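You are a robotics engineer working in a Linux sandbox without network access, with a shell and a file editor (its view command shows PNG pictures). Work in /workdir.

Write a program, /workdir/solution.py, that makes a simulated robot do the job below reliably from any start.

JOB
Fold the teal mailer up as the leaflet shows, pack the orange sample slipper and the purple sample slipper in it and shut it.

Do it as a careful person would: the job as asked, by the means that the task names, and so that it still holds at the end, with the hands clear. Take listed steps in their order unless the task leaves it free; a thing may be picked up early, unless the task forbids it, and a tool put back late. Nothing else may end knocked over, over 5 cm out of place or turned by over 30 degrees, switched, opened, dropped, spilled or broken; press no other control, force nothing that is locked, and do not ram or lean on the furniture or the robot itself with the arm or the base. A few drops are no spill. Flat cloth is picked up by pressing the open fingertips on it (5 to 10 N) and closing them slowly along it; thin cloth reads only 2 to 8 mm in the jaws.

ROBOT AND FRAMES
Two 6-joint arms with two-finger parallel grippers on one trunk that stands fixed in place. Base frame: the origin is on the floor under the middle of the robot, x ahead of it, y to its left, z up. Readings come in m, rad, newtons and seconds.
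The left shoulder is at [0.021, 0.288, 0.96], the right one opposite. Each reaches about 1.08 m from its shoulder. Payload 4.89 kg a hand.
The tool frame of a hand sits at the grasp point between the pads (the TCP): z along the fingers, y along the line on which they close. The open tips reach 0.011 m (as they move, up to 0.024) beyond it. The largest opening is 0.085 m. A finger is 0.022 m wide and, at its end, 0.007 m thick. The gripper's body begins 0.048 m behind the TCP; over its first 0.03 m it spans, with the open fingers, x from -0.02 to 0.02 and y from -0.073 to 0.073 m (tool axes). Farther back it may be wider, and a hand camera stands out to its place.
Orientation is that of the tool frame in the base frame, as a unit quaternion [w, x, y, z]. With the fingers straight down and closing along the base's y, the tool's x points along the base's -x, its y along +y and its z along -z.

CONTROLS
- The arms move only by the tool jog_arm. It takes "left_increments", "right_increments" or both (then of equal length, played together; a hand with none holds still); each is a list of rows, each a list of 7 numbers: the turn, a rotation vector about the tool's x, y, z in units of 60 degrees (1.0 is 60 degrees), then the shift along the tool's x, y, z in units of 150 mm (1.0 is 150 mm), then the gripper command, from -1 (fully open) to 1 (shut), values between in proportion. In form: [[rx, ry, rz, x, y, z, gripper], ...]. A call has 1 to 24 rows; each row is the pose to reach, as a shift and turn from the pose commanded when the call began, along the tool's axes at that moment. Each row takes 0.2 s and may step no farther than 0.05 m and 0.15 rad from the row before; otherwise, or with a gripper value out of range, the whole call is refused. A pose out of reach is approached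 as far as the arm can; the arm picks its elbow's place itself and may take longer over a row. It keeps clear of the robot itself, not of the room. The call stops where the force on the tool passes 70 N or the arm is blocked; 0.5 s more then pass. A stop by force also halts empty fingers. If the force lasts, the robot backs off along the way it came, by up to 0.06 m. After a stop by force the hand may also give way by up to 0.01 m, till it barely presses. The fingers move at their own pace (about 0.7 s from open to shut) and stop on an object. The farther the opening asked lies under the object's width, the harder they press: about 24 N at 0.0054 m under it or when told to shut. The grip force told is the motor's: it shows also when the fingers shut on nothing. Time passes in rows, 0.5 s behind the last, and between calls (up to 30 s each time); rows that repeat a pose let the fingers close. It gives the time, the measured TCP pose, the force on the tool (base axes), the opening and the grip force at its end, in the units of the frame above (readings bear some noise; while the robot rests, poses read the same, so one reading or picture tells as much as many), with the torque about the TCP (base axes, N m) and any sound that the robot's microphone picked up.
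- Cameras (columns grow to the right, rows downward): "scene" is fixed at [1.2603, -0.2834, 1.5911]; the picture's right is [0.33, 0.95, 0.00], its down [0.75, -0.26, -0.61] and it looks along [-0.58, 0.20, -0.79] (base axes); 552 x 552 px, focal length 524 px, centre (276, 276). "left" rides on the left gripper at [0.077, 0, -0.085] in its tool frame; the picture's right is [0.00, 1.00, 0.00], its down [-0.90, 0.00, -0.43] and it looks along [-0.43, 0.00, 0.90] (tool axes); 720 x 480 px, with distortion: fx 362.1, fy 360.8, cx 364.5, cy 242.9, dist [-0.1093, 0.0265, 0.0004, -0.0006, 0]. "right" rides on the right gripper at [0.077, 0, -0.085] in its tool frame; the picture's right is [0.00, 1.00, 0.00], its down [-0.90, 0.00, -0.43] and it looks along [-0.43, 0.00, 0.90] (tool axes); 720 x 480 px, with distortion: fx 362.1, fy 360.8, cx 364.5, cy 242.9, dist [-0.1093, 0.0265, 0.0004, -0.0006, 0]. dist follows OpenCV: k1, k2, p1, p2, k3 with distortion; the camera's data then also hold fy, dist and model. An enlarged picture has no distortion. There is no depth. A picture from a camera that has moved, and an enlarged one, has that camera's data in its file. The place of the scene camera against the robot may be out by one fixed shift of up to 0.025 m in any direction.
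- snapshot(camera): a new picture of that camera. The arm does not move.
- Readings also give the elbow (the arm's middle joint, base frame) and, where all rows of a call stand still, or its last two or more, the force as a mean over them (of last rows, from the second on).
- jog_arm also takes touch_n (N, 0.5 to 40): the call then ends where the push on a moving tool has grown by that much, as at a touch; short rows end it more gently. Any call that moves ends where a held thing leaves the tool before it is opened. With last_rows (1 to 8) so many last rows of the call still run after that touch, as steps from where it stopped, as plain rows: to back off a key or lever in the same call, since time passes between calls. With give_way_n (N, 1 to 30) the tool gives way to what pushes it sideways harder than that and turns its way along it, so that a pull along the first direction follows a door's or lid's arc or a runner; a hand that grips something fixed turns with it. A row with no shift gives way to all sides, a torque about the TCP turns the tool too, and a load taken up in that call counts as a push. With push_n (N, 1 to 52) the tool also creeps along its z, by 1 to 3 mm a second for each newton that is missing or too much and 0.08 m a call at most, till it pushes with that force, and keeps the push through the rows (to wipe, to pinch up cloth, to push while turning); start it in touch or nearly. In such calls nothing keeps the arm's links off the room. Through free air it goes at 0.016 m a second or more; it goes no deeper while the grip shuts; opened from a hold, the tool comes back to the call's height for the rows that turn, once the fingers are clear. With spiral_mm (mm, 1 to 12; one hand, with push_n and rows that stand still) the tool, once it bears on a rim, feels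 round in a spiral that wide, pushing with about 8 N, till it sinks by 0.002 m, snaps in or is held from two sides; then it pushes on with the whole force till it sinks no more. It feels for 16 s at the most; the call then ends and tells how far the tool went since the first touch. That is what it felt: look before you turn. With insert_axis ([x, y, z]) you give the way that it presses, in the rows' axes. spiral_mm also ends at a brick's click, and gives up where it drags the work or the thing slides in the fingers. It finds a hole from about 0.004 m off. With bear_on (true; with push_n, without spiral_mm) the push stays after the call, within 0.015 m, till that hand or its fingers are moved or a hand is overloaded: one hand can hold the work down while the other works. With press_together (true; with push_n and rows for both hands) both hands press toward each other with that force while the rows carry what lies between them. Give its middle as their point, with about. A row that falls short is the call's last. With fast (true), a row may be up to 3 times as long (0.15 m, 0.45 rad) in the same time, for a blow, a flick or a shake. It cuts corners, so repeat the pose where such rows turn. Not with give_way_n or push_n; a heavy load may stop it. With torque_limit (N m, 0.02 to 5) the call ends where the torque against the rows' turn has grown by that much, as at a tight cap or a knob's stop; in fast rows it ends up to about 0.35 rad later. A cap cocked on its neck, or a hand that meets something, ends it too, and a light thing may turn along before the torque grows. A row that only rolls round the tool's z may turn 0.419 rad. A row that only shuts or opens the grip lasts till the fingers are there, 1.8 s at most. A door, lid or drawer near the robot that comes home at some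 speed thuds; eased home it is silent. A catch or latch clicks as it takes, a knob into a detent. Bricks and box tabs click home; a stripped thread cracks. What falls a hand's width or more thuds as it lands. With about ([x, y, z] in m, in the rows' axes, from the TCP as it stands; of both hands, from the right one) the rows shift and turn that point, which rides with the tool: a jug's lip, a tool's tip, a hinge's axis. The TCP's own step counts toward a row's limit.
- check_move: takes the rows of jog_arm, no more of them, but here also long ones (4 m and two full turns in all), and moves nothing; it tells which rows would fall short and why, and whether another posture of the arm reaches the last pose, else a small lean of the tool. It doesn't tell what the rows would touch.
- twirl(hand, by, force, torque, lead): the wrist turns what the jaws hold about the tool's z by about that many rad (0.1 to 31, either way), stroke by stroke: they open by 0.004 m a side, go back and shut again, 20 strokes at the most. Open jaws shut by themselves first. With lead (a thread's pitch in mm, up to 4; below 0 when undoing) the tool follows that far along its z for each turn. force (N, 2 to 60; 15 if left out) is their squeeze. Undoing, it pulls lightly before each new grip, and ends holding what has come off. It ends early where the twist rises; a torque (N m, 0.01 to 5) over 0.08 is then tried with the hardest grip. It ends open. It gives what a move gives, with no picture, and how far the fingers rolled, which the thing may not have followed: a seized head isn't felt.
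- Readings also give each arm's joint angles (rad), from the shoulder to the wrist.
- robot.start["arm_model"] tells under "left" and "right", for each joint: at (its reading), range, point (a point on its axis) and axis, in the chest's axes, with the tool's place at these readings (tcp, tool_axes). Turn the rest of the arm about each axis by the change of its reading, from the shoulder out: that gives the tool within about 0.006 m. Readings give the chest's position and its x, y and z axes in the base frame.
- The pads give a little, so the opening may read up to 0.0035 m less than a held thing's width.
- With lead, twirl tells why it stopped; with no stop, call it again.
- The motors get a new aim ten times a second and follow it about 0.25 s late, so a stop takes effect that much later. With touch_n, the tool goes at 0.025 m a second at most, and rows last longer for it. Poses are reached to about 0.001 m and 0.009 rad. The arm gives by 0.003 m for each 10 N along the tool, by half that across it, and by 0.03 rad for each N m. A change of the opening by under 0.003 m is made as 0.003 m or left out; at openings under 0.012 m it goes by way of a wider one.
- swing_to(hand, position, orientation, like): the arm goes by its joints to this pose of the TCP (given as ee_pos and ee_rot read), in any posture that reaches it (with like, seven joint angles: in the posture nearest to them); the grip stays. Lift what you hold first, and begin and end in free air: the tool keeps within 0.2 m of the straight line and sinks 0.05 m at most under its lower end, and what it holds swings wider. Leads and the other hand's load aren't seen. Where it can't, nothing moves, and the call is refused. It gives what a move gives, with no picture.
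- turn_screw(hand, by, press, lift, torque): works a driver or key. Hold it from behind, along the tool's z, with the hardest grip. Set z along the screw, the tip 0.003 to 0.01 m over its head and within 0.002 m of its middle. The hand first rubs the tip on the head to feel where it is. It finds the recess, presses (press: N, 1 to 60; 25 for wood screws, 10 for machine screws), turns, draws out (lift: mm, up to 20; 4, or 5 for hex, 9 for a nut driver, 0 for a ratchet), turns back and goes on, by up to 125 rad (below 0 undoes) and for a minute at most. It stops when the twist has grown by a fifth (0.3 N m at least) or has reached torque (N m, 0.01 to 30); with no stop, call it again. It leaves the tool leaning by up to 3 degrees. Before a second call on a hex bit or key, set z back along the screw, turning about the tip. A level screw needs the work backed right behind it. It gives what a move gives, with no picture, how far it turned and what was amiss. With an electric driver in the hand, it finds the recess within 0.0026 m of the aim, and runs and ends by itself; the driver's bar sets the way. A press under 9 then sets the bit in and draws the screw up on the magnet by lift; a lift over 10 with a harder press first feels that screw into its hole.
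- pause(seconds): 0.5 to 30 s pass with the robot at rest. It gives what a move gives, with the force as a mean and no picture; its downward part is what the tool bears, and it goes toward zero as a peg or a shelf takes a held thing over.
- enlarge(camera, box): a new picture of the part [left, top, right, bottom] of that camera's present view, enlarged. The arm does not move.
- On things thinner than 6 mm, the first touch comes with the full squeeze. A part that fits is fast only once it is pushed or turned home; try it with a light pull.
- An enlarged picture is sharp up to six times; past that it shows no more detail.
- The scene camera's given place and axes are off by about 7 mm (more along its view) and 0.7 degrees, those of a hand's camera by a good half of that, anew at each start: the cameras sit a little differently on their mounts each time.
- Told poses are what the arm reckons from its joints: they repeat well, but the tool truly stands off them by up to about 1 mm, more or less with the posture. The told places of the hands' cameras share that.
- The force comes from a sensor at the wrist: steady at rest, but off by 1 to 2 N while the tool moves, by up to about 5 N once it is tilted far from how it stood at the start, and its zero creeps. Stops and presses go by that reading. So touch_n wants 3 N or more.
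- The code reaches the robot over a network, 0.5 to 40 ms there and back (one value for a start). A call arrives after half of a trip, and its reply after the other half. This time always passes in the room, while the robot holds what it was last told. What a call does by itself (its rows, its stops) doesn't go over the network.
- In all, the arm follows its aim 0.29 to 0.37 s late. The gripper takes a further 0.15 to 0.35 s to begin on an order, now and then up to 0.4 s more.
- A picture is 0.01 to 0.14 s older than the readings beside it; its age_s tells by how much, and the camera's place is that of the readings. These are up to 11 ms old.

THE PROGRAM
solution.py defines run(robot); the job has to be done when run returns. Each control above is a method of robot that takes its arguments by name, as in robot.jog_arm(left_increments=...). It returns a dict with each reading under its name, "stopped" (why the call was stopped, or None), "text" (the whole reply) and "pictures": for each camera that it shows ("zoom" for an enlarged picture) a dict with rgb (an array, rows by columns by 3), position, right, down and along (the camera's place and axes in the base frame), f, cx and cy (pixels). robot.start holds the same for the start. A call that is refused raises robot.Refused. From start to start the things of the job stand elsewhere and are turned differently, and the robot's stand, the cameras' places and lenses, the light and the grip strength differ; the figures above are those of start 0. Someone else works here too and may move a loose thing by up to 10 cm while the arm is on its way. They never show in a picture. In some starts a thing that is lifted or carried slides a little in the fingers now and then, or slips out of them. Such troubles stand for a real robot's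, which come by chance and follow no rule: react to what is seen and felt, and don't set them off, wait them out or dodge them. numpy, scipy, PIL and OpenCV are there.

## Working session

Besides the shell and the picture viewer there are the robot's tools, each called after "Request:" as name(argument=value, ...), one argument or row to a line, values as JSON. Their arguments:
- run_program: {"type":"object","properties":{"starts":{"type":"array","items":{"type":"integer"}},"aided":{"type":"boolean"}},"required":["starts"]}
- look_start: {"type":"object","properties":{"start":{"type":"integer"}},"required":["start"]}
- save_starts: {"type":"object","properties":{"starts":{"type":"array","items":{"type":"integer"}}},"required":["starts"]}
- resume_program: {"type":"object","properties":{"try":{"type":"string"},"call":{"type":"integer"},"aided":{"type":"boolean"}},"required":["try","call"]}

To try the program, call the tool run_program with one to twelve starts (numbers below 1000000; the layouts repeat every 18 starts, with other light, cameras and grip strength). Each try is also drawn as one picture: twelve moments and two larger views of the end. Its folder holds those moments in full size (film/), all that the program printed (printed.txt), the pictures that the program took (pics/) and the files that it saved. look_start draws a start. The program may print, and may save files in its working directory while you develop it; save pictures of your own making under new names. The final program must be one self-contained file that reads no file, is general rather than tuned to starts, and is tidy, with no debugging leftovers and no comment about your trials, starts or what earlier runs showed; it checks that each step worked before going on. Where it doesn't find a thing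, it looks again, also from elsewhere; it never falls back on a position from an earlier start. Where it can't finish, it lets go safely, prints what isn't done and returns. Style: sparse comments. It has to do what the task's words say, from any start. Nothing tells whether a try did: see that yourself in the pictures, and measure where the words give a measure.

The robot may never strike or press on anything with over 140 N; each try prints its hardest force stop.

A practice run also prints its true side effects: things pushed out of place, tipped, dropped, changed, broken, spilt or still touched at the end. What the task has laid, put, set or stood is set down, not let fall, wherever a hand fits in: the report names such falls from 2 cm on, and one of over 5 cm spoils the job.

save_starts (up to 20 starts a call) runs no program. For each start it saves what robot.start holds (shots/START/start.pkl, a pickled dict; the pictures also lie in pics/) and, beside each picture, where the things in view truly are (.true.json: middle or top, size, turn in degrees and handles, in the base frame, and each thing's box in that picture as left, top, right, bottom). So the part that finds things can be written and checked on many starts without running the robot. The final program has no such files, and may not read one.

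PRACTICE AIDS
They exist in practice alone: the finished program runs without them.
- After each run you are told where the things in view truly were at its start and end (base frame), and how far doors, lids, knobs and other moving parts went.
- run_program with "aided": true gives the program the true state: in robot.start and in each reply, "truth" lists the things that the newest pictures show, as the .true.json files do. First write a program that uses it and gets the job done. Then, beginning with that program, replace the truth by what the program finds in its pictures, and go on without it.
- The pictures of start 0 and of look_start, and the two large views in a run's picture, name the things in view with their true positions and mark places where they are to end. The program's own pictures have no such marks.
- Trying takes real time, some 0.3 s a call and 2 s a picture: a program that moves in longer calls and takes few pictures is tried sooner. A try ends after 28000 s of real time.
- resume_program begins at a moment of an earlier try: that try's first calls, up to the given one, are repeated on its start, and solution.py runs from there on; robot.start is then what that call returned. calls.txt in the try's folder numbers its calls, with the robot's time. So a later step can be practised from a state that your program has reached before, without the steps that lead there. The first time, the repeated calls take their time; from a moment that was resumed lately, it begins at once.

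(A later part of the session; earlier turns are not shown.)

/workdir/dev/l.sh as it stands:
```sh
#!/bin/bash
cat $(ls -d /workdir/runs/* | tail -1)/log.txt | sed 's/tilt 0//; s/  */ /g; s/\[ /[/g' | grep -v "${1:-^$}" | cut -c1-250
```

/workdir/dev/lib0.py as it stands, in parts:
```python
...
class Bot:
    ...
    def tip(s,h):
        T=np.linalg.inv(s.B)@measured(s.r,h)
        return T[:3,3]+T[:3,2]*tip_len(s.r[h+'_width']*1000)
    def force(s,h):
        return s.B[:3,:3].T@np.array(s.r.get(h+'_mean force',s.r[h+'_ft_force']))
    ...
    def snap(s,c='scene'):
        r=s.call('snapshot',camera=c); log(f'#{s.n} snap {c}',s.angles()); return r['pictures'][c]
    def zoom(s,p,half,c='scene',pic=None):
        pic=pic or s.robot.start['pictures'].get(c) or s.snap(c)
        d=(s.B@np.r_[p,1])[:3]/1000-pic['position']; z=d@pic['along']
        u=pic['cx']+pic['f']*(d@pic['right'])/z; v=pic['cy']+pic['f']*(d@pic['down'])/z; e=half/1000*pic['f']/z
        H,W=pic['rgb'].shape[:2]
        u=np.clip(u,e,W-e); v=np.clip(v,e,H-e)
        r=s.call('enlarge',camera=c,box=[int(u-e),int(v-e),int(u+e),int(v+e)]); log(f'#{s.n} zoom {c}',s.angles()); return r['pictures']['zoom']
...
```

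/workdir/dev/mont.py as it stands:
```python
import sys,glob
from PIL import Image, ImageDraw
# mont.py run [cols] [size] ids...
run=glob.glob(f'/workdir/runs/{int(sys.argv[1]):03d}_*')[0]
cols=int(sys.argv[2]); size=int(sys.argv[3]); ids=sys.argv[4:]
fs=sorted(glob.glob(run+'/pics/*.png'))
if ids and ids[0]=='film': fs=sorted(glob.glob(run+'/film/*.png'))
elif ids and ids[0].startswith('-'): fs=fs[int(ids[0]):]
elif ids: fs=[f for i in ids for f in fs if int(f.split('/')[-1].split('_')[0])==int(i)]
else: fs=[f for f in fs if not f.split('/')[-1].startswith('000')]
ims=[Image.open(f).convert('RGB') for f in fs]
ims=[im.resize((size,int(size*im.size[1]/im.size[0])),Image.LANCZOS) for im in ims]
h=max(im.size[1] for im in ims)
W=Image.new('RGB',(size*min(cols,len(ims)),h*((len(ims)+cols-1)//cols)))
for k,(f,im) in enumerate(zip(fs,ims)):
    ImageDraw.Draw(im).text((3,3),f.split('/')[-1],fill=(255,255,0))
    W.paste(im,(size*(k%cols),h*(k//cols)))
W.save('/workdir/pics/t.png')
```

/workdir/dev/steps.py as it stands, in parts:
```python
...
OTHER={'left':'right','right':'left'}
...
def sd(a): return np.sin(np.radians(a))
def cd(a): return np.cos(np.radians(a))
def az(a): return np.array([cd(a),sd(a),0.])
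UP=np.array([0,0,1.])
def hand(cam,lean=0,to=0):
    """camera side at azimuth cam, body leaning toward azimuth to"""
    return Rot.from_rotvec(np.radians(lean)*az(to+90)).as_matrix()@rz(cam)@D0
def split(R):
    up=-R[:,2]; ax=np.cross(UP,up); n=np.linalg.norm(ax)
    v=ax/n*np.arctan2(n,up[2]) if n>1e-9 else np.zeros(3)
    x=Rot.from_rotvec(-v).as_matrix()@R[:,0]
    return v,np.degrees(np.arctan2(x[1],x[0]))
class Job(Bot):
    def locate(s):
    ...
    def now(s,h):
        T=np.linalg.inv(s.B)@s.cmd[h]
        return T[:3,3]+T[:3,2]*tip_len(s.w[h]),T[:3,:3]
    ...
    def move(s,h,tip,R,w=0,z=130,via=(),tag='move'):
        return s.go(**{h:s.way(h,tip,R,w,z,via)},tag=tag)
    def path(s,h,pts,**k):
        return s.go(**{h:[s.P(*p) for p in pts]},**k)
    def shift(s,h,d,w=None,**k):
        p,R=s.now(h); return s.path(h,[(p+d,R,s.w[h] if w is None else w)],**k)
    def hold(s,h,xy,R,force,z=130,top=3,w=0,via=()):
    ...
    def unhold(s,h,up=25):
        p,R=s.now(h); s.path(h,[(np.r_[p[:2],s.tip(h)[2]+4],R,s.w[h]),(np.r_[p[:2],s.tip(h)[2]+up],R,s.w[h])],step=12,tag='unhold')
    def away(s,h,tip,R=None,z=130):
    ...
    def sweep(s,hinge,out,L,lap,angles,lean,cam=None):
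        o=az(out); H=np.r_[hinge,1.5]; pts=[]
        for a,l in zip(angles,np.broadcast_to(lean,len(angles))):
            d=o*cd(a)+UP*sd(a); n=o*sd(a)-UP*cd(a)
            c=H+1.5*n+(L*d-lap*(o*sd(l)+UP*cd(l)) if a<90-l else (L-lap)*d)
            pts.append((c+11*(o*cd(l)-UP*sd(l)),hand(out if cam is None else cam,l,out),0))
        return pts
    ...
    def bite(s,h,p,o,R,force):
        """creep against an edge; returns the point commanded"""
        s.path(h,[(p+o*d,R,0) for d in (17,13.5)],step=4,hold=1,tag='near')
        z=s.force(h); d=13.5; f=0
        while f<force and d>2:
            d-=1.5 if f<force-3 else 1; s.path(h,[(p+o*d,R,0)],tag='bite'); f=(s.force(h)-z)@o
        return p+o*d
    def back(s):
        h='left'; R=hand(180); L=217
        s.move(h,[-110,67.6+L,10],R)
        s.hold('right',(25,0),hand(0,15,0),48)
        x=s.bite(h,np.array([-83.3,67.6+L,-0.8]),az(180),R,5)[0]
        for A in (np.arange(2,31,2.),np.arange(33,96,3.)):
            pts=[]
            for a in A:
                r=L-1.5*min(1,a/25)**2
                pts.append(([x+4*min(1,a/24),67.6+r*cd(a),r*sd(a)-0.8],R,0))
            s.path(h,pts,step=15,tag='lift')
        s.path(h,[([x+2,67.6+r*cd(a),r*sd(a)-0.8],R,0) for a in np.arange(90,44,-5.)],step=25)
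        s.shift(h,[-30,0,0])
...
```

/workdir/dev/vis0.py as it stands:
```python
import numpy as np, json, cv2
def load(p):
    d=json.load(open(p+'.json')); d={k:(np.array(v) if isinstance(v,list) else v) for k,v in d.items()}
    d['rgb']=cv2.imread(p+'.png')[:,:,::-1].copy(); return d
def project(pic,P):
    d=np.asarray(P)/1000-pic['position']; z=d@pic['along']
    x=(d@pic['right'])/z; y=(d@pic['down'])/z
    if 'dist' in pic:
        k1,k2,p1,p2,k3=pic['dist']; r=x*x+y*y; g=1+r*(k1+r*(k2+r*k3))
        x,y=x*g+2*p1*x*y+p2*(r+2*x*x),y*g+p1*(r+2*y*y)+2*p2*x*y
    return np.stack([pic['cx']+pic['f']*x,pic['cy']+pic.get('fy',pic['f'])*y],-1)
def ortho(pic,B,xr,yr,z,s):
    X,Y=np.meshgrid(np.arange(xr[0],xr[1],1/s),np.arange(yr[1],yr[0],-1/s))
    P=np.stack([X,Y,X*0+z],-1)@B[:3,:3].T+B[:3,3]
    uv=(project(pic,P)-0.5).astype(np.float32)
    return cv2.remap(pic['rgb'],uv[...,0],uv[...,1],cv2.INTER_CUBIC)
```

```bash
cd /workdir; dev/l.sh ' hold '
```

```text
#1 snap scene F=79 lfe=-17 rfe=-17 | box [640. 38. 742.] yaw -32.0 
located [639.6 38. ] -31.8
#2 t=59 move L[-110.5 284.4 10.5] f[0. 0.5 0.1] w0 R[33.4 -109.3 82.5] f[0.4 -0.1 -0.1] w0 F=79 lfe=-17 rfe=-17 | box [0.3 0.2 2. ] yaw -32.0 
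#3 t=64 move L[-110.7 284.5 9.9] f[-0.2 -0. -0.4] w0 R[24.7 -0.1 13.7] f[0.1 -0.3 -0.2] w0 F=79 rfe=-17 | box [0.3 0.2 2. ] yaw -32.0 
#6 t=70 near L[-97.4 284.5 -0.4] f[-0.3 -0.7 0.6] w0 R[24.7 -0.7 4.7] f[-1.4 -0.6 44.5] w0 F=79 lfe=-17 rfe=-17 | box [0.3 0.2 1. ] yaw -32.0 
#7 t=71 bite L[-96.4 285.1 -0.4] f[-1.7 -0.1 0.4] w0 R[24.7 -0.7 4.7] f[-1.3 -0.7 44.7] w0 F=79 lfe=-17 rfe=-17 | box [0.3 0.2 1. ] yaw -32.0 
#8 t=72 bite L[-95.3 284.9 -0.3] f[-3. 1.2 1. ] w0 R[24.7 -0.7 4.7] f[-1.1 -0.5 44.6] w0 F=79 lfe=-17 rfe=-17 | box [0.3 0.2 1. ] yaw -32.0 
#9 t=72 bite L[-95.2 284.9 -0.3] f[-5.2 -0. 1.6] w0 R[24.7 -0.7 4.7] f[-1.3 -0.6 44.3] w0 F=79 lfe=-17 rfe=-17 | box [0.3 0.2 1. ] yaw -32.0 
#10 t=73 bite L[-94.5 284.9 -0.3] f[-7.7 1.6 1.4] w0 R[24.8 -0.7 4.7] f[-0.8 -0.2 44.3] w0 F=79 lfe=-17 rfe=-17 | box [0.3 0.2 1. ] yaw -32.0 
#11 t=77 lift L[-88.6 253.9 106.4] f[-0.2 0.6 -0.6] w0 R[25.5 -0.4 4.7] f[0.2 1.4 43.7] w0 F=79 lfe=-17 rfe=-17 Tk=1 | box [1.2 0.7 1. ] yaw -33.0 
#12 t=82 lift L[-88.1 56.4 214.6] f[-0.3 0.4 0.1] w0 R[25.5 -0.4 4.7] f[0.7 1.1 43.9] w0 F=79 lfe=-17 rfe=-17 | box [1.2 0.7 1. ] yaw -33.0 
#13 t=85 L[-90.2 220.2 151.3] f[-0.2 -0.5 -0.9] w0 R[25.5 -0.4 4.7] f[0.7 0.6 44.7] w0 F=79 lfe=-17 rfe=-17 | box [1.2 0.7 1. ] yaw -33.0 
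#14 t=86 L[-120. 220.4 151.7] f[-0.7 0.9 -0.2] w0 R[25.5 -0.4 4.7] f[0.7 1.1 43.7] w0 F=79 lfe=-17 rfe=-17 | box [1.2 0.7 1. ] yaw -33.0 
#15 snap scene F=79 lfe=-17 rfe=-17 | box [1.2 0.7 1. ] yaw -33.0 
#16 zoom scene F=79 lfe=-17 rfe=-17 | box [1.2 0.7 1. ] yaw -33.0 
located [641. 38.4] -32.8
#17 t=88 unhold L[-124.2 217.4 151.2] f[-0.6 0.7 -0.3] w0 R[20.5 -5.5 65.9] f[-0. -0.4 -0.5] w0 F=79 lfe=-17 rfe=-17 | box [-2.6 -3.3 2. ] yaw -33.0 
#18 t=90 move L[-124.3 217.5 151.2] f[-0.4 0.4 -0.2] w0 R[159.7 -15.5 16.9] f[-0.2 -0.6 0.2] w0 F=79 rfe=-17 Tk=1 | box [-2.6 -3.3 2. ] yaw -33.0 
#22 t=98 move L[19.7 282.4 140.7] f[0.8 0.8 -1. ] w0 R[160.4 -15.5 7. ] f[-0.8 -0.8 33.8] w0 F=79 rfe=-17 Tk=1 | box [-2.6 -3.3 2. ] yaw -33.0 
#23 t=104 push L[20. -124. 116.6] f[1.4 0.4 -0.5] w0 R[160.4 -15.5 7. ] f[-0.8 -0.6 33.9] w0 F=79 lfe=-17 rfe=-17 | box [-2.6 -3.3 2. ] yaw -33.0 
#24 t=105 push L[20.1 -123.8 116.8] f[1. 0.4 -0.5] w0 R[160.4 -15.5 7. ] f[-1. -0.6 33.9] w0 F=79 lfe=-17 rfe=-17 | box [-2.6 -3.3 2. ] yaw -33.0 
#25 t=109 back L[19.1 180.9 208.3] f[0.8 0.6 -1. ] w0 R[160.4 -15.5 7. ] f[-1. -0.8 33.8] w0 F=79 rfe=-17 Tk=1 | box [-2.6 -3.3 2. ] yaw -33.0 
#26 snap scene F=79 rfe=-17 Tk=1 | box [-2.6 -3.3 2. ] yaw -33.0 
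#27 zoom scene F=79 rfe=-17 Tk=1 | box [-2.6 -3.3 2. ] yaw -33.0 
```

```bash
cd /workdir; python3 - <<'E'
s=open('dev/steps.py').read()
s=s.replace("""        p,R=s.now(h); s.path(h,[(np.r_[p[:2],s.tip(h)[2]+4],R,s.w[h]),(np.r_[p[:2],s.tip(h)[2]+up],R,s.w[h])],step=12,tag='unhold')""",
"""        R=s.now(h)[1]; p=s.tip(h); s.path(h,[(p+UP*3,R,s.w[h]),(p+UP*up,R,s.w[h])],step=12,tag='unhold')""")
open('dev/steps.py','w').write(s)
E
cat > solution.py <<'E'
import sys; sys.path.insert(0,'/workdir/dev')
from steps import *
def run(robot):
    s=Job(robot); s.snap(); s.locate()
    h='left'; R=hand(180); L=217
    s.move(h,[-110,67.6+L,10],R); z=s.force(h)
    s.hold('right',(25,0),hand(0,15,0),50)
    x=s.bite(h,np.array([-83.3,67.6+L,-0.8]),az(180),R,5)[0]
    for a in (2,5,8,11,14,17,20,23,26,30,35,40):
        f=s.force(h)-z
        x+=np.clip((6.5+f[0])/2.6,-1,2)
        r=L-1.2*min(1,a/25)**2
        s.path(h,[([x,67.6+r*cd(a),r*sd(a)-0.8],R,0)],step=6,tag=f'lift {a} {x:.1f}')
        if -(s.force(h)-z)[0]<1.5: break
E
```

```text
(no output)
```

Request:
resume_program(
  try="013_start4",
  call=22,
  aided=true,
)

```text
start 4: the program ran to its end; ended at 88 s after 23 calls; force stops 0; side effects: gift box is still touched; gift box flap is still touched; picture: runs/017_start4/film.png
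truly, at the start (base frame, m): teal mailer middle [0.698, 0.018, 0.741], turned -5.0 degrees; orange sample slipper middle [0.366, -0.021, 0.761], turned -50.0 degrees; teal mailer inside top [0.698, 0.022, 0.743], turned -5.0 degrees; purple sample slipper middle [0.955, 0.184, 0.761], turned -9.0 degrees; teal mailer left lid wing middle [0.6, 0.226, 0.741], turned to 0.0 degrees (shut 90.0, open 0.0); teal mailer lid middle [0.713, 0.215, 0.741], turned to -0.0 degrees (shut 90.0, open 0.0); teal mailer left back ear middle [0.578, 0.126, 0.741], turned to 0.0 degrees (shut 90.0, open 0.0); teal mailer tuck flap middle [0.721, 0.31, 0.741], turned to -0.0 degrees (shut 90.0, open 0.0); teal mailer back wall middle [0.706, 0.117, 0.741], turned to -0.0 degrees (shut 90.0, open 0.0); mailer leaflet middle [0.656, 0.509, 0.873], turned 12.0 degrees; teal mailer left front ear middle [0.562, -0.071, 0.741], turned to -0.0 degrees (shut 90.0, open 0.0); teal mailer right lid wing middle [0.827, 0.208, 0.741], turned to 0.0 degrees (shut 90.0, open 0.0); teal mailer left outer wall middle [0.565, 0.028, 0.741], turned to 0.0 degrees (shut 90.0, open 0.0); teal mailer left wall top middle [0.529, 0.031, 0.741], turned to 0.0 degrees (shut 90.0, open 0.0); teal mailer front wall middle [0.69, -0.082, 0.741], turned to 0.0 degrees (shut 90.0, open 0.0); teal mailer left inner wall middle [0.494, 0.034, 0.741], turned to 0.0 degrees (shut 90.0, open 0.0)
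truly, at the end (base frame, m): teal mailer middle [0.641, 0.038, 0.741], turned -33.0 degrees; orange sample slipper middle [0.366, -0.021, 0.761], turned -50.0 degrees; teal mailer inside top [0.643, 0.042, 0.743], turned -33.0 degrees; purple sample slipper middle [0.955, 0.184, 0.761], turned -9.0 degrees; teal mailer front wall middle [0.601, -0.024, 0.773], turned to 79.1 degrees (shut 90.0, open 0.0); teal mailer tuck flap middle [0.77, 0.24, 0.886], turned to 0.0 degrees (shut 90.0, open 0.0); teal mailer left lid wing middle [0.637, 0.244, 0.822], turned to 0.1 degrees (shut 90.0, open 0.0); teal mailer back wall middle [0.692, 0.119, 0.758], turned to 31.2 degrees (shut 90.0, open 0.0); teal mailer right outer wall middle [0.753, -0.034, 0.742], turned to 0.1 degrees (shut 90.0, open 0.0); teal mailer right front ear middle [0.703, -0.099, 0.77], turned to -17.2 degrees (shut 90.0, open 0.0); teal mailer right back ear middle [0.799, 0.049, 0.758], turned to 0.0 degrees (shut 90.0, open 0.0); teal mailer lid middle [0.733, 0.182, 0.821], turned to 12.5 degrees (shut 90.0, open 0.0); teal mailer right wall top middle [0.783, -0.053, 0.742], turned to -0.0 degrees (shut 90.0, open 0.0); teal mailer left outer wall middle [0.528, 0.11, 0.742], turned to 0.1 degrees (shut 90.0, open 0.0); teal mailer right inner wall middle [0.813, -0.072, 0.742], turned to -0.0 degrees (shut 90.0, open 0.0); teal mailer left front ear middle [0.49, 0.037, 0.77], turned to -17.2 degrees (shut 90.0, open 0.0)
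truly, parts that move: teal mailer left lid wing turns from 90 (shut) to 0 (open) degrees: 0 at the start, 0 to 0.1 on the way, 0.1 at the end; teal mailer lid turns from 90 (shut) to 0 (open) degrees: -0 at the start, -0 to 12.5 on the way, 12.5 at the end; teal mailer left back ear turns from 90 (shut) to 0 (open) degrees: 0 at the start, 0 to 0 on the way, 0 at the end; teal mailer tuck flap turns from 90 (shut) to 0 (open) degrees: -0 at the start, -0 to -0 on the way, 0 at the end; teal mailer back wall turns from 90 (shut) to 0 (open) degrees: -0 at the start, -0 to 31.2 on the way, 31.2 at the end; teal mailer left front ear turns from 90 (shut) to 0 (open) degrees: -0 at the start, -17.2 to -0 on the way, -17.2 at the end; teal mailer right lid wing turns from 90 (shut) to 0 (open) degrees: 0 at the start, 0 to 0 on the way, 0 at the end; teal mailer left outer wall turns from 90 (shut) to 0 (open) degrees: 0 at the start, 0 to 0.1 on the way, 0.1 at the end
```

```bash
cd /workdir; dev/l.sh ' hold ' | sed 's/F=79//; s/[lr]fe=-17//g'
```

```text
#1 snap scene    | box [640. 38. 742.] yaw -32.0 
located [639.6 38. ] -31.8
#2 t=59 move L[-110.5 284.4 10.5] f[0. 0.5 0.1] w0 R[33.4 -109.3 82.5] f[0.4 -0.1 -0.1] w0    | box [0.3 0.2 2. ] yaw -32.0 
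#3 t=64 move L[-110.7 284.5 9.9] f[-0.1 0.2 -1.1] w0 R[24.3 -0.3 14.3] f[-0. -0.5 -0.3] w0    | box [0.3 0.2 2. ] yaw -32.0 
#7 t=71 near L[-97.5 284.9 -0.4] f[0.1 0.2 -0.5] w0 R[24.1 -0.7 4.7] f[-0.2 -1. 48.6] w0    | box [0.3 0.2 1. ] yaw -32.0 
#8 t=72 bite L[-96. 284.9 -0.3] f[-0.6 -0.1 0.7] w0 R[24.1 -0.7 4.7] f[-0.2 -0.6 48.5] w0    | box [0.3 0.2 1. ] yaw -32.0 
#9 t=72 bite L[-95.4 285. -0.5] f[-2.3 -1.1 1.2] w0 R[24.1 -0.7 4.7] f[0.1 -0.9 48.1] w0    | box [0.3 0.2 1. ] yaw -32.0 
#10 t=73 bite L[-95.3 285. -0.5] f[-4.3 -1.4 1.6] w0 R[24.1 -0.7 4.7] f[0.2 -0.9 48.2] w0    | box [0.3 0.2 1. ] yaw -32.0 
#11 t=74 bite L[-95. 285.1 -0.4] f[-7.5 1.2 1.9] w0 R[24.1 -0.7 4.7] f[0.6 -0.8 47.9] w0    | box [0.3 0.2 1. ] yaw -32.0 
#12 t=75 lift 2 -92.2 L[-94.4 285.2 5.9] f[-5.8 1.6 -1.3] w0 R[24.2 -0.6 4.7] f[0.5 -0.3 48.4] w0  B=1   Lid=1 | box [0.3 0.2 1. ] yaw -32.0 
#13 t=76 lift 5 -91.9 L[-94.4 284.3 16.9] f[-5.6 1.2 -1.6] w0 R[24.2 -0.6 4.7] f[0.3 -0.4 48.1] w0  B=3   Lid=2 | box [0.3 0.2 1. ] yaw -32.0 
#14 t=78 lift 8 -91.6 L[-94.1 283. 28.6] f[-5.8 1.4 -0.5] w0 R[24.2 -0.6 4.7] f[0.4 -0.5 48.2] w0  B=5   Lid=4 | box [0.3 0.2 1. ] yaw -32.0 
#15 t=79 lift 11 -91.4 L[-93.9 281. 39.1] f[-6.4 1.4 -1.3] w0 R[24.3 -0.6 4.7] f[0.5 -0.5 48. ] w0  B=7   Lid=5 | box [0.3 0.2 1. ] yaw -32.0 
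#16 t=80 lift 14 -91.4 L[-93.7 278.2 50.5] f[-5.6 1.6 -0.9] w0 R[24.3 -0.6 4.7] f[0.6 -0.4 47.8] w0  B=9   Lid=7 | box [0.3 0.2 1. ] yaw -32.0 
#17 t=81 lift 17 -91.0 L[-93.4 274.8 61.5] f[-6. 1.8 -0.7] w0 R[24.3 -0.6 4.7] f[0.7 -0.3 47.8] w0  B=11   Lid=9 | box [0.3 0.2 1. ] yaw -32.0 
#18 t=82 lift 20 -90.8 L[-93.3 271.3 72.1] f[-6. 1.8 -1.7] w0 R[24.4 -0.5 4.7] f[0.6 -0.1 47.8] w0  B=13   Lid=10 | box [0.3 0.2 1. ] yaw -32.0 
#19 t=83 lift 23 -90.7 L[-92.8 267.2 82.5] f[-5.3 0.6 -1.9] w0 R[24.4 -0.5 4.7] f[1. -0.1 47.7] w0  B=15   Lid=11 | box [0.3 0.2 1. ] yaw -32.0 
#20 t=84 lift 26 -90.2 L[-92.4 262.5 92.8] f[-6.6 2.1 -1.1] w0 R[24.6 -0.4 4.7] f[0.5 -0.4 48. ] w0  B=17   Lid=12 | box [0.3 0.2 1. ] yaw -32.0 
#21 t=85 lift 30 -90.3 L[-92.4 255.1 106.2] f[-6.1 1.5 -1.7] w0 R[24.6 -0.4 4.7] f[0.5 -0.3 47.8] w0  B=21   Lid=12 | box [0.3 0.2 1. ] yaw -32.0 
#22 t=87 lift 35 -90.2 L[-92.3 245. 121.9] f[-5.3 0.5 -2.6] w0 R[24.6 -0.4 4.7] f[0.5 -0.5 47.9] w0  B=26   Lid=12 | box [1.2 0.7 1. ] yaw -33.0 
#23 t=88 lift 40 -89.7 L[-92.3 233.5 137.1] f[-6.2 0.9 -1.4] w0 R[24.6 -0.4 4.7] f[1. -0.2 47.8] w0  B=31   Lid=12 | box [1.2 0.7 1. ] yaw -33.0 
```

```bash
cd /workdir; python3 - <<'E'
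s=open('dev/steps.py').read()
i=s.index("    def back(s):")
s=s[:i]+'''    def rub_up(s,h,p,o,R,force,arc,angles,zero):
        """carry a card edge along arc(a) by friction, pressing against it along -o"""
        d=(s.bite(h,p,o,R,force-1.5)-p)@o; a0=0
        for a in angles:
            f=(s.force(h)-zero)@o
            if a0 and f<1.5: return a0
            d-=np.clip((force-f)/2.6,-1,2)
            s.path(h,[(arc(b)+o*d,R,0) for b in np.linspace(a0,a,int(np.ceil(abs(a-a0)/5))+1)[1:]],step=6 if a<45 else 10,tag=f'rub {a} {d:.1f}'); a0=a
        return a0
    def back(s):
        h='left'; R=hand(180); L=217
        s.move(h,[-110,67.6+L,10],R); zero=s.force(h)
        s.hold('right',(25,0),hand(0,15,0),50)
        arc=lambda a: np.array([-83.3,67.6+(L-1.2*min(1,a/25)**2)*cd(a),(L-1.2*min(1,a/25)**2)*sd(a)-0.8])
        s.rub_up(h,arc(0),az(180),R,6.5,arc,[2,5,8,12,16,20,24,28,33,39,46,54,63,73,84,95,80,65,50],zero)
        s.shift(h,[-30,0,0])
    def back2(s):
        s.unhold('right',60); s.hold('right',(160,-15),hand(0,30,0),35)
        h='left'
        pts=s.sweep((20,67.6),90,254.4,20,np.arange(35,156,5.),20,cam=90)
        s.move(h,pts[0][0]+[0,15,0],pts[0][1],z=230)
        s.path(h,pts[:14],step=25,hold=2,tag='push')
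        s.path(h,pts[14:],step=25,hold=2,tag='push')
        s.path(h,pts[:4:-1],step=30,hold=2,tag='back')
'''
open('dev/steps.py','w').write(s)
E
cat > solution.py <<'E'
import sys; sys.path.insert(0,'/workdir/dev')
from steps import *
def run(robot):
    b=Job(robot); b.snap(); b.locate()
    b.back(); b.zoom([0,100,50],300); b.locate()
    b.back2(); b.zoom([0,100,50],300)
E
```

```text
(no output)
```

Request:
resume_program(
  try="013_start4",
  call=22,
  aided=true,
)

```text
start 4: the program ran to its end; ended at 127 s after 42 calls; force stops 0; side effects: gift box right roll is still touched; picture: runs/018_start4/film.png
truly, at the start (base frame, m): teal mailer middle [0.698, 0.018, 0.741], turned -5.0 degrees; orange sample slipper middle [0.366, -0.021, 0.761], turned -50.0 degrees; teal mailer inside top [0.698, 0.022, 0.743], turned -5.0 degrees; purple sample slipper middle [0.955, 0.184, 0.761], turned -9.0 degrees; teal mailer left lid wing middle [0.6, 0.226, 0.741], turned to 0.0 degrees (shut 90.0, open 0.0); teal mailer lid middle [0.713, 0.215, 0.741], turned to -0.0 degrees (shut 90.0, open 0.0); teal mailer left back ear middle [0.578, 0.126, 0.741], turned to 0.0 degrees (shut 90.0, open 0.0); teal mailer tuck flap middle [0.721, 0.31, 0.741], turned to -0.0 degrees (shut 90.0, open 0.0); teal mailer back wall middle [0.706, 0.117, 0.741], turned to -0.0 degrees (shut 90.0, open 0.0); mailer leaflet middle [0.656, 0.509, 0.873], turned 12.0 degrees; teal mailer left front ear middle [0.562, -0.071, 0.741], turned to -0.0 degrees (shut 90.0, open 0.0); teal mailer right lid wing middle [0.827, 0.208, 0.741], turned to 0.0 degrees (shut 90.0, open 0.0); teal mailer left outer wall middle [0.565, 0.028, 0.741], turned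 to 0.0 degrees (shut 90.0, open 0.0); teal mailer left wall top middle [0.529, 0.031, 0.741], turned to 0.0 degrees (shut 90.0, open 0.0); teal mailer front wall middle [0.69, -0.082, 0.741], turned to 0.0 degrees (shut 90.0, open 0.0); teal mailer left inner wall middle [0.494, 0.034, 0.741], turned to 0.0 degrees (shut 90.0, open 0.0)
truly, at the end (base frame, m): teal mailer middle [0.64, 0.038, 0.742], turned -33.0 degrees; orange sample slipper middle [0.366, -0.021, 0.761], turned -50.0 degrees; teal mailer inside top [0.642, 0.041, 0.743], turned -33.0 degrees; purple sample slipper middle [0.955, 0.184, 0.761], turned -9.0 degrees; teal mailer right wall top middle [0.782, -0.054, 0.741], turned to -0.2 degrees (shut 90.0, open 0.0); teal mailer right inner wall middle [0.812, -0.073, 0.741], turned to 0.2 degrees (shut 90.0, open 0.0); teal mailer right outer wall middle [0.752, -0.034, 0.741], turned to -0.0 degrees (shut 90.0, open 0.0); teal mailer right front ear middle [0.701, -0.1, 0.77], turned to -17.2 degrees (shut 90.0, open 0.0); teal mailer tuck flap middle [0.708, 0.144, 0.959], turned to 1.5 degrees (shut 90.0, open 0.0); teal mailer right back ear middle [0.79, 0.035, 0.77], turned to -1.2 degrees (shut 90.0, open 0.0); teal mailer lid middle [0.697, 0.127, 0.866], turned to 8.6 degrees (shut 90.0, open 0.0); teal mailer right lid wing middle [0.793, 0.065, 0.868], turned to 0.1 degrees (shut 90.0, open 0.0); teal mailer front wall middle [0.6, -0.024, 0.773], turned to 79.0 degrees (shut 90.0, open 0.0); teal mailer left lid wing middle [0.601, 0.189, 0.868], turned to 0.1 degrees (shut 90.0, open 0.0); teal mailer back wall middle [0.683, 0.105, 0.772], turned to 68.6 degrees (shut 90.0, open 0.0); teal mailer left back ear middle [0.575,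 0.174, 0.77], turned to -1.2 degrees (shut 90.0, open 0.0)
truly, parts that move: teal mailer left lid wing turns from 90 (shut) to 0 (open) degrees: 0 at the start, 0 to 0.1 on the way, 0.1 at the end; teal mailer lid turns from 90 (shut) to 0 (open) degrees: -0 at the start, -0 to 23.9 on the way, 8.6 at the end; teal mailer left back ear turns from 90 (shut) to 0 (open) degrees: 0 at the start, -1.2 to 0 on the way, -1.2 at the end; teal mailer tuck flap turns from 90 (shut) to 0 (open) degrees: -0 at the start, -0 to 2.5 on the way, 1.5 at the end; teal mailer back wall turns from 90 (shut) to 0 (open) degrees: -0 at the start, -0 to 137.2 on the way, 68.6 at the end; teal mailer left front ear turns from 90 (shut) to 0 (open) degrees: -0 at the start, -17.2 to -0 on the way, -17.2 at the end; teal mailer right lid wing turns from 90 (shut) to 0 (open) degrees: 0 at the start, 0 to 0.1 on the way, 0.1 at the end; teal mailer left outer wall turns from 90 (shut) to 0 (open) degrees: 0 at the start, 0 to 0.1 on the way, 0.1 at the end
```

```bash
cd /workdir; dev/l.sh ' hold \| bite ' | sed 's/F=79//; s/[lr]fe=-17//g' | tail -22; python3 dev/mont.py 18 2 500 -2
```

```text
#20 t=86 rub 39 7.2 L[-92.9 235.9 133.5] f[-7.1 1.1 -0.9] w0 R[25.2 -0.5 4.7] f[1.1 -0. 48.4] w0  B=30   Lid=12 | box [0.3 0.2 1. ] yaw -32.0 
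#21 t=88 rub 46 7.5 L[-92.7 218.3 153. ] f[-5.5 0.5 -0.9] w0 R[25.2 -0.5 4.7] f[1.3 -0. 48.1] w0  B=37   Lid=12 | box [0.3 0.2 1. ] yaw -32.0 
#22 t=89 rub 54 7.1 L[-92.7 195.2 172.5] f[-6.1 0.9 -1.6] w0 R[25.2 -0.5 4.7] f[1.3 0.1 48.1] w0  B=45   Lid=12 | box [1.2 0.7 1. ] yaw -33.0 
#23 t=90 rub 63 7.0 L[-92.7 166.4 190.5] f[-7.7 1.7 -0.8] w0 R[25.3 -0.4 4.7] f[1.7 0.3 47.9] w0  B=54   Lid=12 | box [1.2 0.7 1. ] yaw -33.0 
#24 t=92 rub 73 7.5 L[-92.9 131.9 204.7] f[-6.8 1.9 -0.2] w0 R[25.4 -0.4 4.7] f[2. 0.3 47.7] w0  B=64  Lid=12 | box [1.2 0.7 1. ] yaw -33.0 
#25 t=94 rub 84 7.6 L[-93.6 90.9 213.2] f[-8.3 1. -0.6] w0 R[25.4 -0.4 4.7] f[1.6 0.5 47.6] w0  B=76  Lid=11 | box [1.2 0.7 1. ] yaw -33.0 
#26 t=96 rub 95 8.3 L[-94.3 48.9 213.5] f[-6.7 1.4 -1.3] w0 R[25.4 -0.4 4.7] f[1.5 0.2 48. ] w0  B=87  Lid=10 | box [1.2 0.7 1. ] yaw -33.0 
#27 t=98 rub 80 8.4 L[-93.4 105. 211.2] f[-5.9 0.1 -0.6] w0 R[25.4 -0.4 4.7] f[1.9 -0.1 48.4] w0  B=75  Lid=7 Tk=2 | box [1.2 0.7 1. ] yaw -33.0 
#28 t=100 rub 65 8.2 L[-92.6 158.2 194.3] f[-3.4 0.4 -0.2] w0 R[25.4 -0.4 4.7] f[1.4 0. 48.4] w0  B=61   Lid=5 Tk=2 | box [1.2 0.7 1. ] yaw -33.0 
#29 t=101 rub 50 7.0 L[-91.7 205.8 164. ] f[-5.5 0.3 0.2] w0 R[25.4 -0.4 4.7] f[1.9 -0.1 48.1] w0  B=47   Lid=3 Tk=2 | box [1.2 0.7 1. ] yaw -33.0 
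#30 t=102 L[-120.6 206.1 164.1] f[-0.1 -0.1 -0.1] w0 R[25.4 -0.4 4.7] f[1.3 0.1 48.3] w0  B=34   Tk=1 | box [1.2 0.7 1. ] yaw -33.0 
#31 snap scene  B=34   Tk=1 | box [1.2 0.7 1. ] yaw -33.0 
#32 zoom scene  B=34   Tk=1 | box [1.2 0.7 1. ] yaw -33.0 
located [640.8 38.2] -32.7
#33 t=105 unhold L[-123.3 204.3 163.4] f[-0.2 0.1 -0.3] w0 R[23.9 -2.1 65.5] f[0. 0.1 -0.7] w0  B=34   Tk=1 | box [-0.6 -0.6 1. ] yaw -33.0 
#34 t=107 move L[-123.7 204.3 163.5] f[0.2 0.4 -0.6] w0 R[159.4 -15.9 17.4] f[-0.1 -0.2 -0.1] w0  B=34  Tk=1 | box [-0.6 -0.6 1. ] yaw -33.0 
#37 t=114 move L[19.5 295.8 123.4] f[1.9 0.5 -0.7] w0 R[159.6 -16.1 7.4] f[-0.8 -1. 33.8] w0  B=34  Tk=1 | box [-0.6 -0.6 2. ] yaw -33.0 
#38 t=118 push L[20.5 39.6 228.8] f[0.4 1.3 -0.6] w0 R[159.6 -16.1 7.4] f[-1. -0.7 33.5] w0  B=94  Lid=8 Tk=1 | box [-0.6 -0.6 2. ] yaw -33.0 
#39 t=122 push L[20.2 -133.8 98.6] f[1.4 1.5 0.6] w0 R[159.6 -16.1 7.4] f[-1.1 -0.7 33.6] w0  B=137   rbe=-3 Lid=24 Tk=2 | box [-0.6 -0.6 2. ] yaw -33.0 
#40 t=127 back L[19.8 200.3 198.3] f[0.9 0.7 -0.3] w0 R[159.6 -16.1 7.4] f[-1.1 -0.8 33.5] w0  B=69  lbe=-1 rbe=-1 Lid=9 Tk=2 | box [-0.6 -0.6 2. ] yaw -33.0 
#41 snap scene  B=69  lbe=-1 rbe=-1 Lid=9 Tk=2 | box [-0.6 -0.6 2. ] yaw -33.0 
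#42 zoom scene  B=69  lbe=-1 rbe=-1 Lid=9 Tk=2 | box [-0.6 -0.6 2. ] yaw -33.0 
```

View /workdir/pics/t.png

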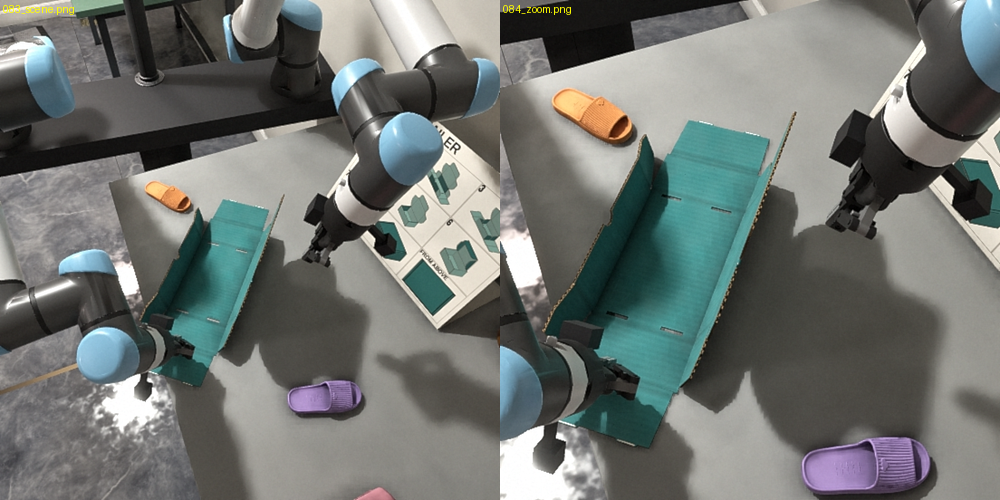

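```bash
cd /workdir; python3 - <<'E'
import sys; sys.path.insert(0,'dev')
import os; os.chdir('/tmp')
sys.path.insert(0,'/workdir/dev')
from vis0 import *
import pickle
from scipy.spatial.transform import Rotation as Rot
st=pickle.load(open('/workdir/shots/6/start.pkl','rb'))
pic=st['pictures']['scene']
im=cv2.resize(pic['rgb'][:,:,::-1],None,fx=4,fy=4,interpolation=cv2.INTER_CUBIC)
im=np.clip(im*1.8,0,255).astype(np.uint8)
for h in ('left',):
    q=st[h+'_ee_rot']; R=Rot.from_quat([q[1],q[2],q[3],q[0]]).as_matrix(); p=np.array(st[h+'_ee_pos'])*1000
    for l,c in (([0,0,0],(0,0,255)),([77,0,-85],(0,255,0)),([-77,0,-85],(255,0,0)),([0,0,-85],(0,255,255)),([0,0,-150],(0,255,255)),([120,0,-150],(0,255,0)),([-120,0,-150],(255,0,0))):
        uv=project(pic,p+R@np.array(l,float))*4; cv2.circle(im,tuple(int(x) for x in uv),5,c,2); print(l,uv)
cv2.imwrite('/workdir/pics/t.png',im[0:560,560:1200])
E
```

```text
[0, 0, 0] [921.09231998 359.58739139]
[77, 0, -85] [736.64397555 150.96161902]
[-77, 0, -85] [1084.58889511  191.47596049]
[0, 0, -85] [908.00768876 170.91503004]
[0, 0, -150] [896.70765084   7.97541012]
[120, 0, -150] [617.61696798 -20.62899057]
[-120, 0, -150] [1189.92216912   38.02738276]
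```

View /workdir/pics/t.png

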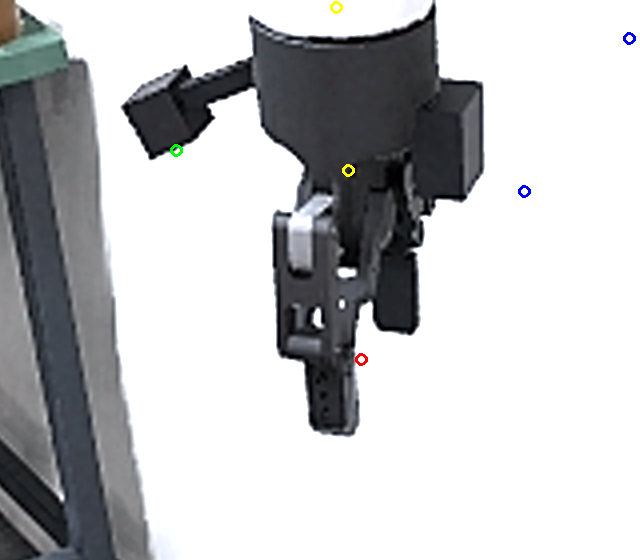

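```bash
cd /workdir
cat >> dev/steps.py <<'E'
    def ear(s,h,sx,sy,W,top=172):
        u=np.array([0,sy*cd(W),sd(W)]); n=np.array([0,-sy*sd(W),cd(W)]); X=np.array([sx,0,0.])
        H=np.array([sx*97.3,sy*67.6,1.5])+u*18; pts=[]
        for e in np.linspace(-55 if sy<0 else -40,top,20):
            f=np.clip((e-60)/100,0,1)
            R=tilt(270,sx*(40-25*f),-18*f) if sy>0 else tilt(270,sx*(25-15*f),5*f)
            d=X*cd(e)+n*sd(e); o=X*sd(e)-n*cd(e)
            pts.append((H+d*45+o*(1.5+11*abs(o@R[:,0])+5*abs(o@R[:,1])),R,0))
        p0=pts[0][0]
        if sy>0: s.move(h,p0+X*70,pts[0][1],z=60,via=[[sx*230,0,130]])
        else: s.move(h,*pts[0][:2])
        s.path(h,pts,step=15,hold=2,tag='ear')
        s.path(h,pts[:-7:-1]+[(pts[-7][0]+[0,0,80],pts[-7][1],0)],step=20,tag='off')
    def ears(s,sx,F,B):
        h='right' if sx>0 else 'left'; g=OTHER[h]; a=90+90*sx
        s.hold(g,(-35*sx,0),hand(a,20,a),20)
        s.ear(h,sx,-1,F); s.ear(h,sx,1,B)
        s.move(h,[sx*200,-30,150],tilt(270,sx*15,0))
        s.unhold(g,130)
E
python3 - <<'E'
s=open('/workdir/dev/steps.py').read()
s=s.replace("def split(R):","""def tilt(cam,lx,ly):
    return hand(cam,np.hypot(lx,ly),np.degrees(np.arctan2(ly,lx)))
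def split(R):""")
open('/workdir/dev/steps.py','w').write(s)
E
cat > solution.py <<'E'
import sys; sys.path.insert(0,'/workdir/dev')
from steps import *
def run(robot):
    b=Job(robot); b.snap(); b.locate()
    b.unhold('right',130)
    b.move('left',[-220,200,200],hand(180),z=200); b.move('left',[-220,0,130],hand(180))
    b.ears(1,79,69); b.zoom([0,0,50],220)
    b.ears(-1,79,69); b.zoom([0,0,50],220)
E
sed -n '60,70p' runs/018_start4/calls.txt
```

```text
60 118.3 s jog_arm
61 121.6 s jog_arm
62 126.7 s jog_arm
63 126.7 s snapshot
64 126.7 s enlarge
```

Request:
resume_program(
  try="018_start4",
  call=62,
  aided=true,
)

```text
start 4: the program ran to its end; ended at 217 s after 35 calls; force stops 0; side effects: none; picture: runs/019_start4/film.png
truly, at the start (base frame, m): teal mailer middle [0.698, 0.018, 0.741], turned -5.0 degrees; orange sample slipper middle [0.366, -0.021, 0.761], turned -50.0 degrees; teal mailer inside top [0.698, 0.022, 0.743], turned -5.0 degrees; purple sample slipper middle [0.955, 0.184, 0.761], turned -9.0 degrees; teal mailer left lid wing middle [0.6, 0.226, 0.741], turned to 0.0 degrees (shut 90.0, open 0.0); teal mailer lid middle [0.713, 0.215, 0.741], turned to -0.0 degrees (shut 90.0, open 0.0); teal mailer left back ear middle [0.578, 0.126, 0.741], turned to 0.0 degrees (shut 90.0, open 0.0); teal mailer tuck flap middle [0.721, 0.31, 0.741], turned to -0.0 degrees (shut 90.0, open 0.0); teal mailer back wall middle [0.706, 0.117, 0.741], turned to -0.0 degrees (shut 90.0, open 0.0); mailer leaflet middle [0.656, 0.509, 0.873], turned 12.0 degrees; teal mailer left front ear middle [0.562, -0.071, 0.741], turned to -0.0 degrees (shut 90.0, open 0.0); teal mailer right lid wing middle [0.827, 0.208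, 0.741], turned to 0.0 degrees (shut 90.0, open 0.0); teal mailer left outer wall middle [0.565, 0.028, 0.741], turned to 0.0 degrees (shut 90.0, open 0.0); teal mailer left wall top middle [0.529, 0.031, 0.741], turned to 0.0 degrees (shut 90.0, open 0.0); teal mailer front wall middle [0.69, -0.082, 0.741], turned to 0.0 degrees (shut 90.0, open 0.0); teal mailer left inner wall middle [0.494, 0.034, 0.741], turned to 0.0 degrees (shut 90.0, open 0.0)
truly, at the end (base frame, m): teal mailer middle [0.691, 0.081, 0.742], turned -40.0 degrees; orange sample slipper middle [0.366, -0.021, 0.761], turned -50.0 degrees; teal mailer inside top [0.693, 0.085, 0.743], turned -40.0 degrees; purple sample slipper middle [0.955, 0.184, 0.761], turned -9.0 degrees; teal mailer left front ear middle [0.539, 0.098, 0.769], turned to -12.0 degrees (shut 90.0, open 0.0); teal mailer left inner wall middle [0.534, 0.212, 0.742], turned to 0.0 degrees (shut 90.0, open 0.0); teal mailer left wall top middle [0.561, 0.19, 0.741], turned to 0.0 degrees (shut 90.0, open 0.0); teal mailer left outer wall middle [0.588, 0.167, 0.742], turned to -0.0 degrees (shut 90.0, open 0.0); teal mailer front wall middle [0.641, 0.021, 0.772], turned to 69.7 degrees (shut 90.0, open 0.0); teal mailer left back ear middle [0.645, 0.227, 0.769], turned to -1.1 degrees (shut 90.0, open 0.0); teal mailer left lid wing middle [0.68, 0.247, 0.863], turned to 0.1 degrees (shut 90.0, open 0.0); teal mailer lid middle [0.767, 0.174, 0.861], turned to 7.7 degrees (shut 90.0, open 0.0); teal mailer back wall middle [0.744, 0.145, 0.77], turned to 62.6 degrees (shut 90.0, open 0.0); teal mailer right front ear middle [0.733, -0.018, 0.781], turned to 92.7 degrees (shut 90.0, open 0.0); teal mailer tuck flap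 middle [0.787, 0.198, 0.951], turned to 1.4 degrees (shut 90.0, open 0.0); teal mailer right outer wall middle [0.794, -0.004, 0.741], turned to -0.0 degrees (shut 90.0, open 0.0)
truly, parts that move: teal mailer left lid wing turns from 90 (shut) to 0 (open) degrees: 0 at the start, 0 to 0.1 on the way, 0.1 at the end; teal mailer lid turns from 90 (shut) to 0 (open) degrees: -0 at the start, -0 to 23.9 on the way, 7.7 at the end; teal mailer left back ear turns from 90 (shut) to 0 (open) degrees: 0 at the start, -1.2 to 0 on the way, -1.1 at the end; teal mailer tuck flap turns from 90 (shut) to 0 (open) degrees: -0 at the start, -0 to 2.5 on the way, 1.4 at the end; teal mailer back wall turns from 90 (shut) to 0 (open) degrees: -0 at the start, -0 to 137.2 on the way, 62.6 at the end; teal mailer left front ear turns from 90 (shut) to 0 (open) degrees: -0 at the start, -17.2 to -0 on the way, -12 at the end; teal mailer right lid wing turns from 90 (shut) to 0 (open) degrees: 0 at the start, 0 to 0.1 on the way, 0.1 at the end; teal mailer left outer wall turns from 90 (shut) to 0 (open) degrees: 0 at the start, 0 to 0.1 on the way, -0 at the end
```

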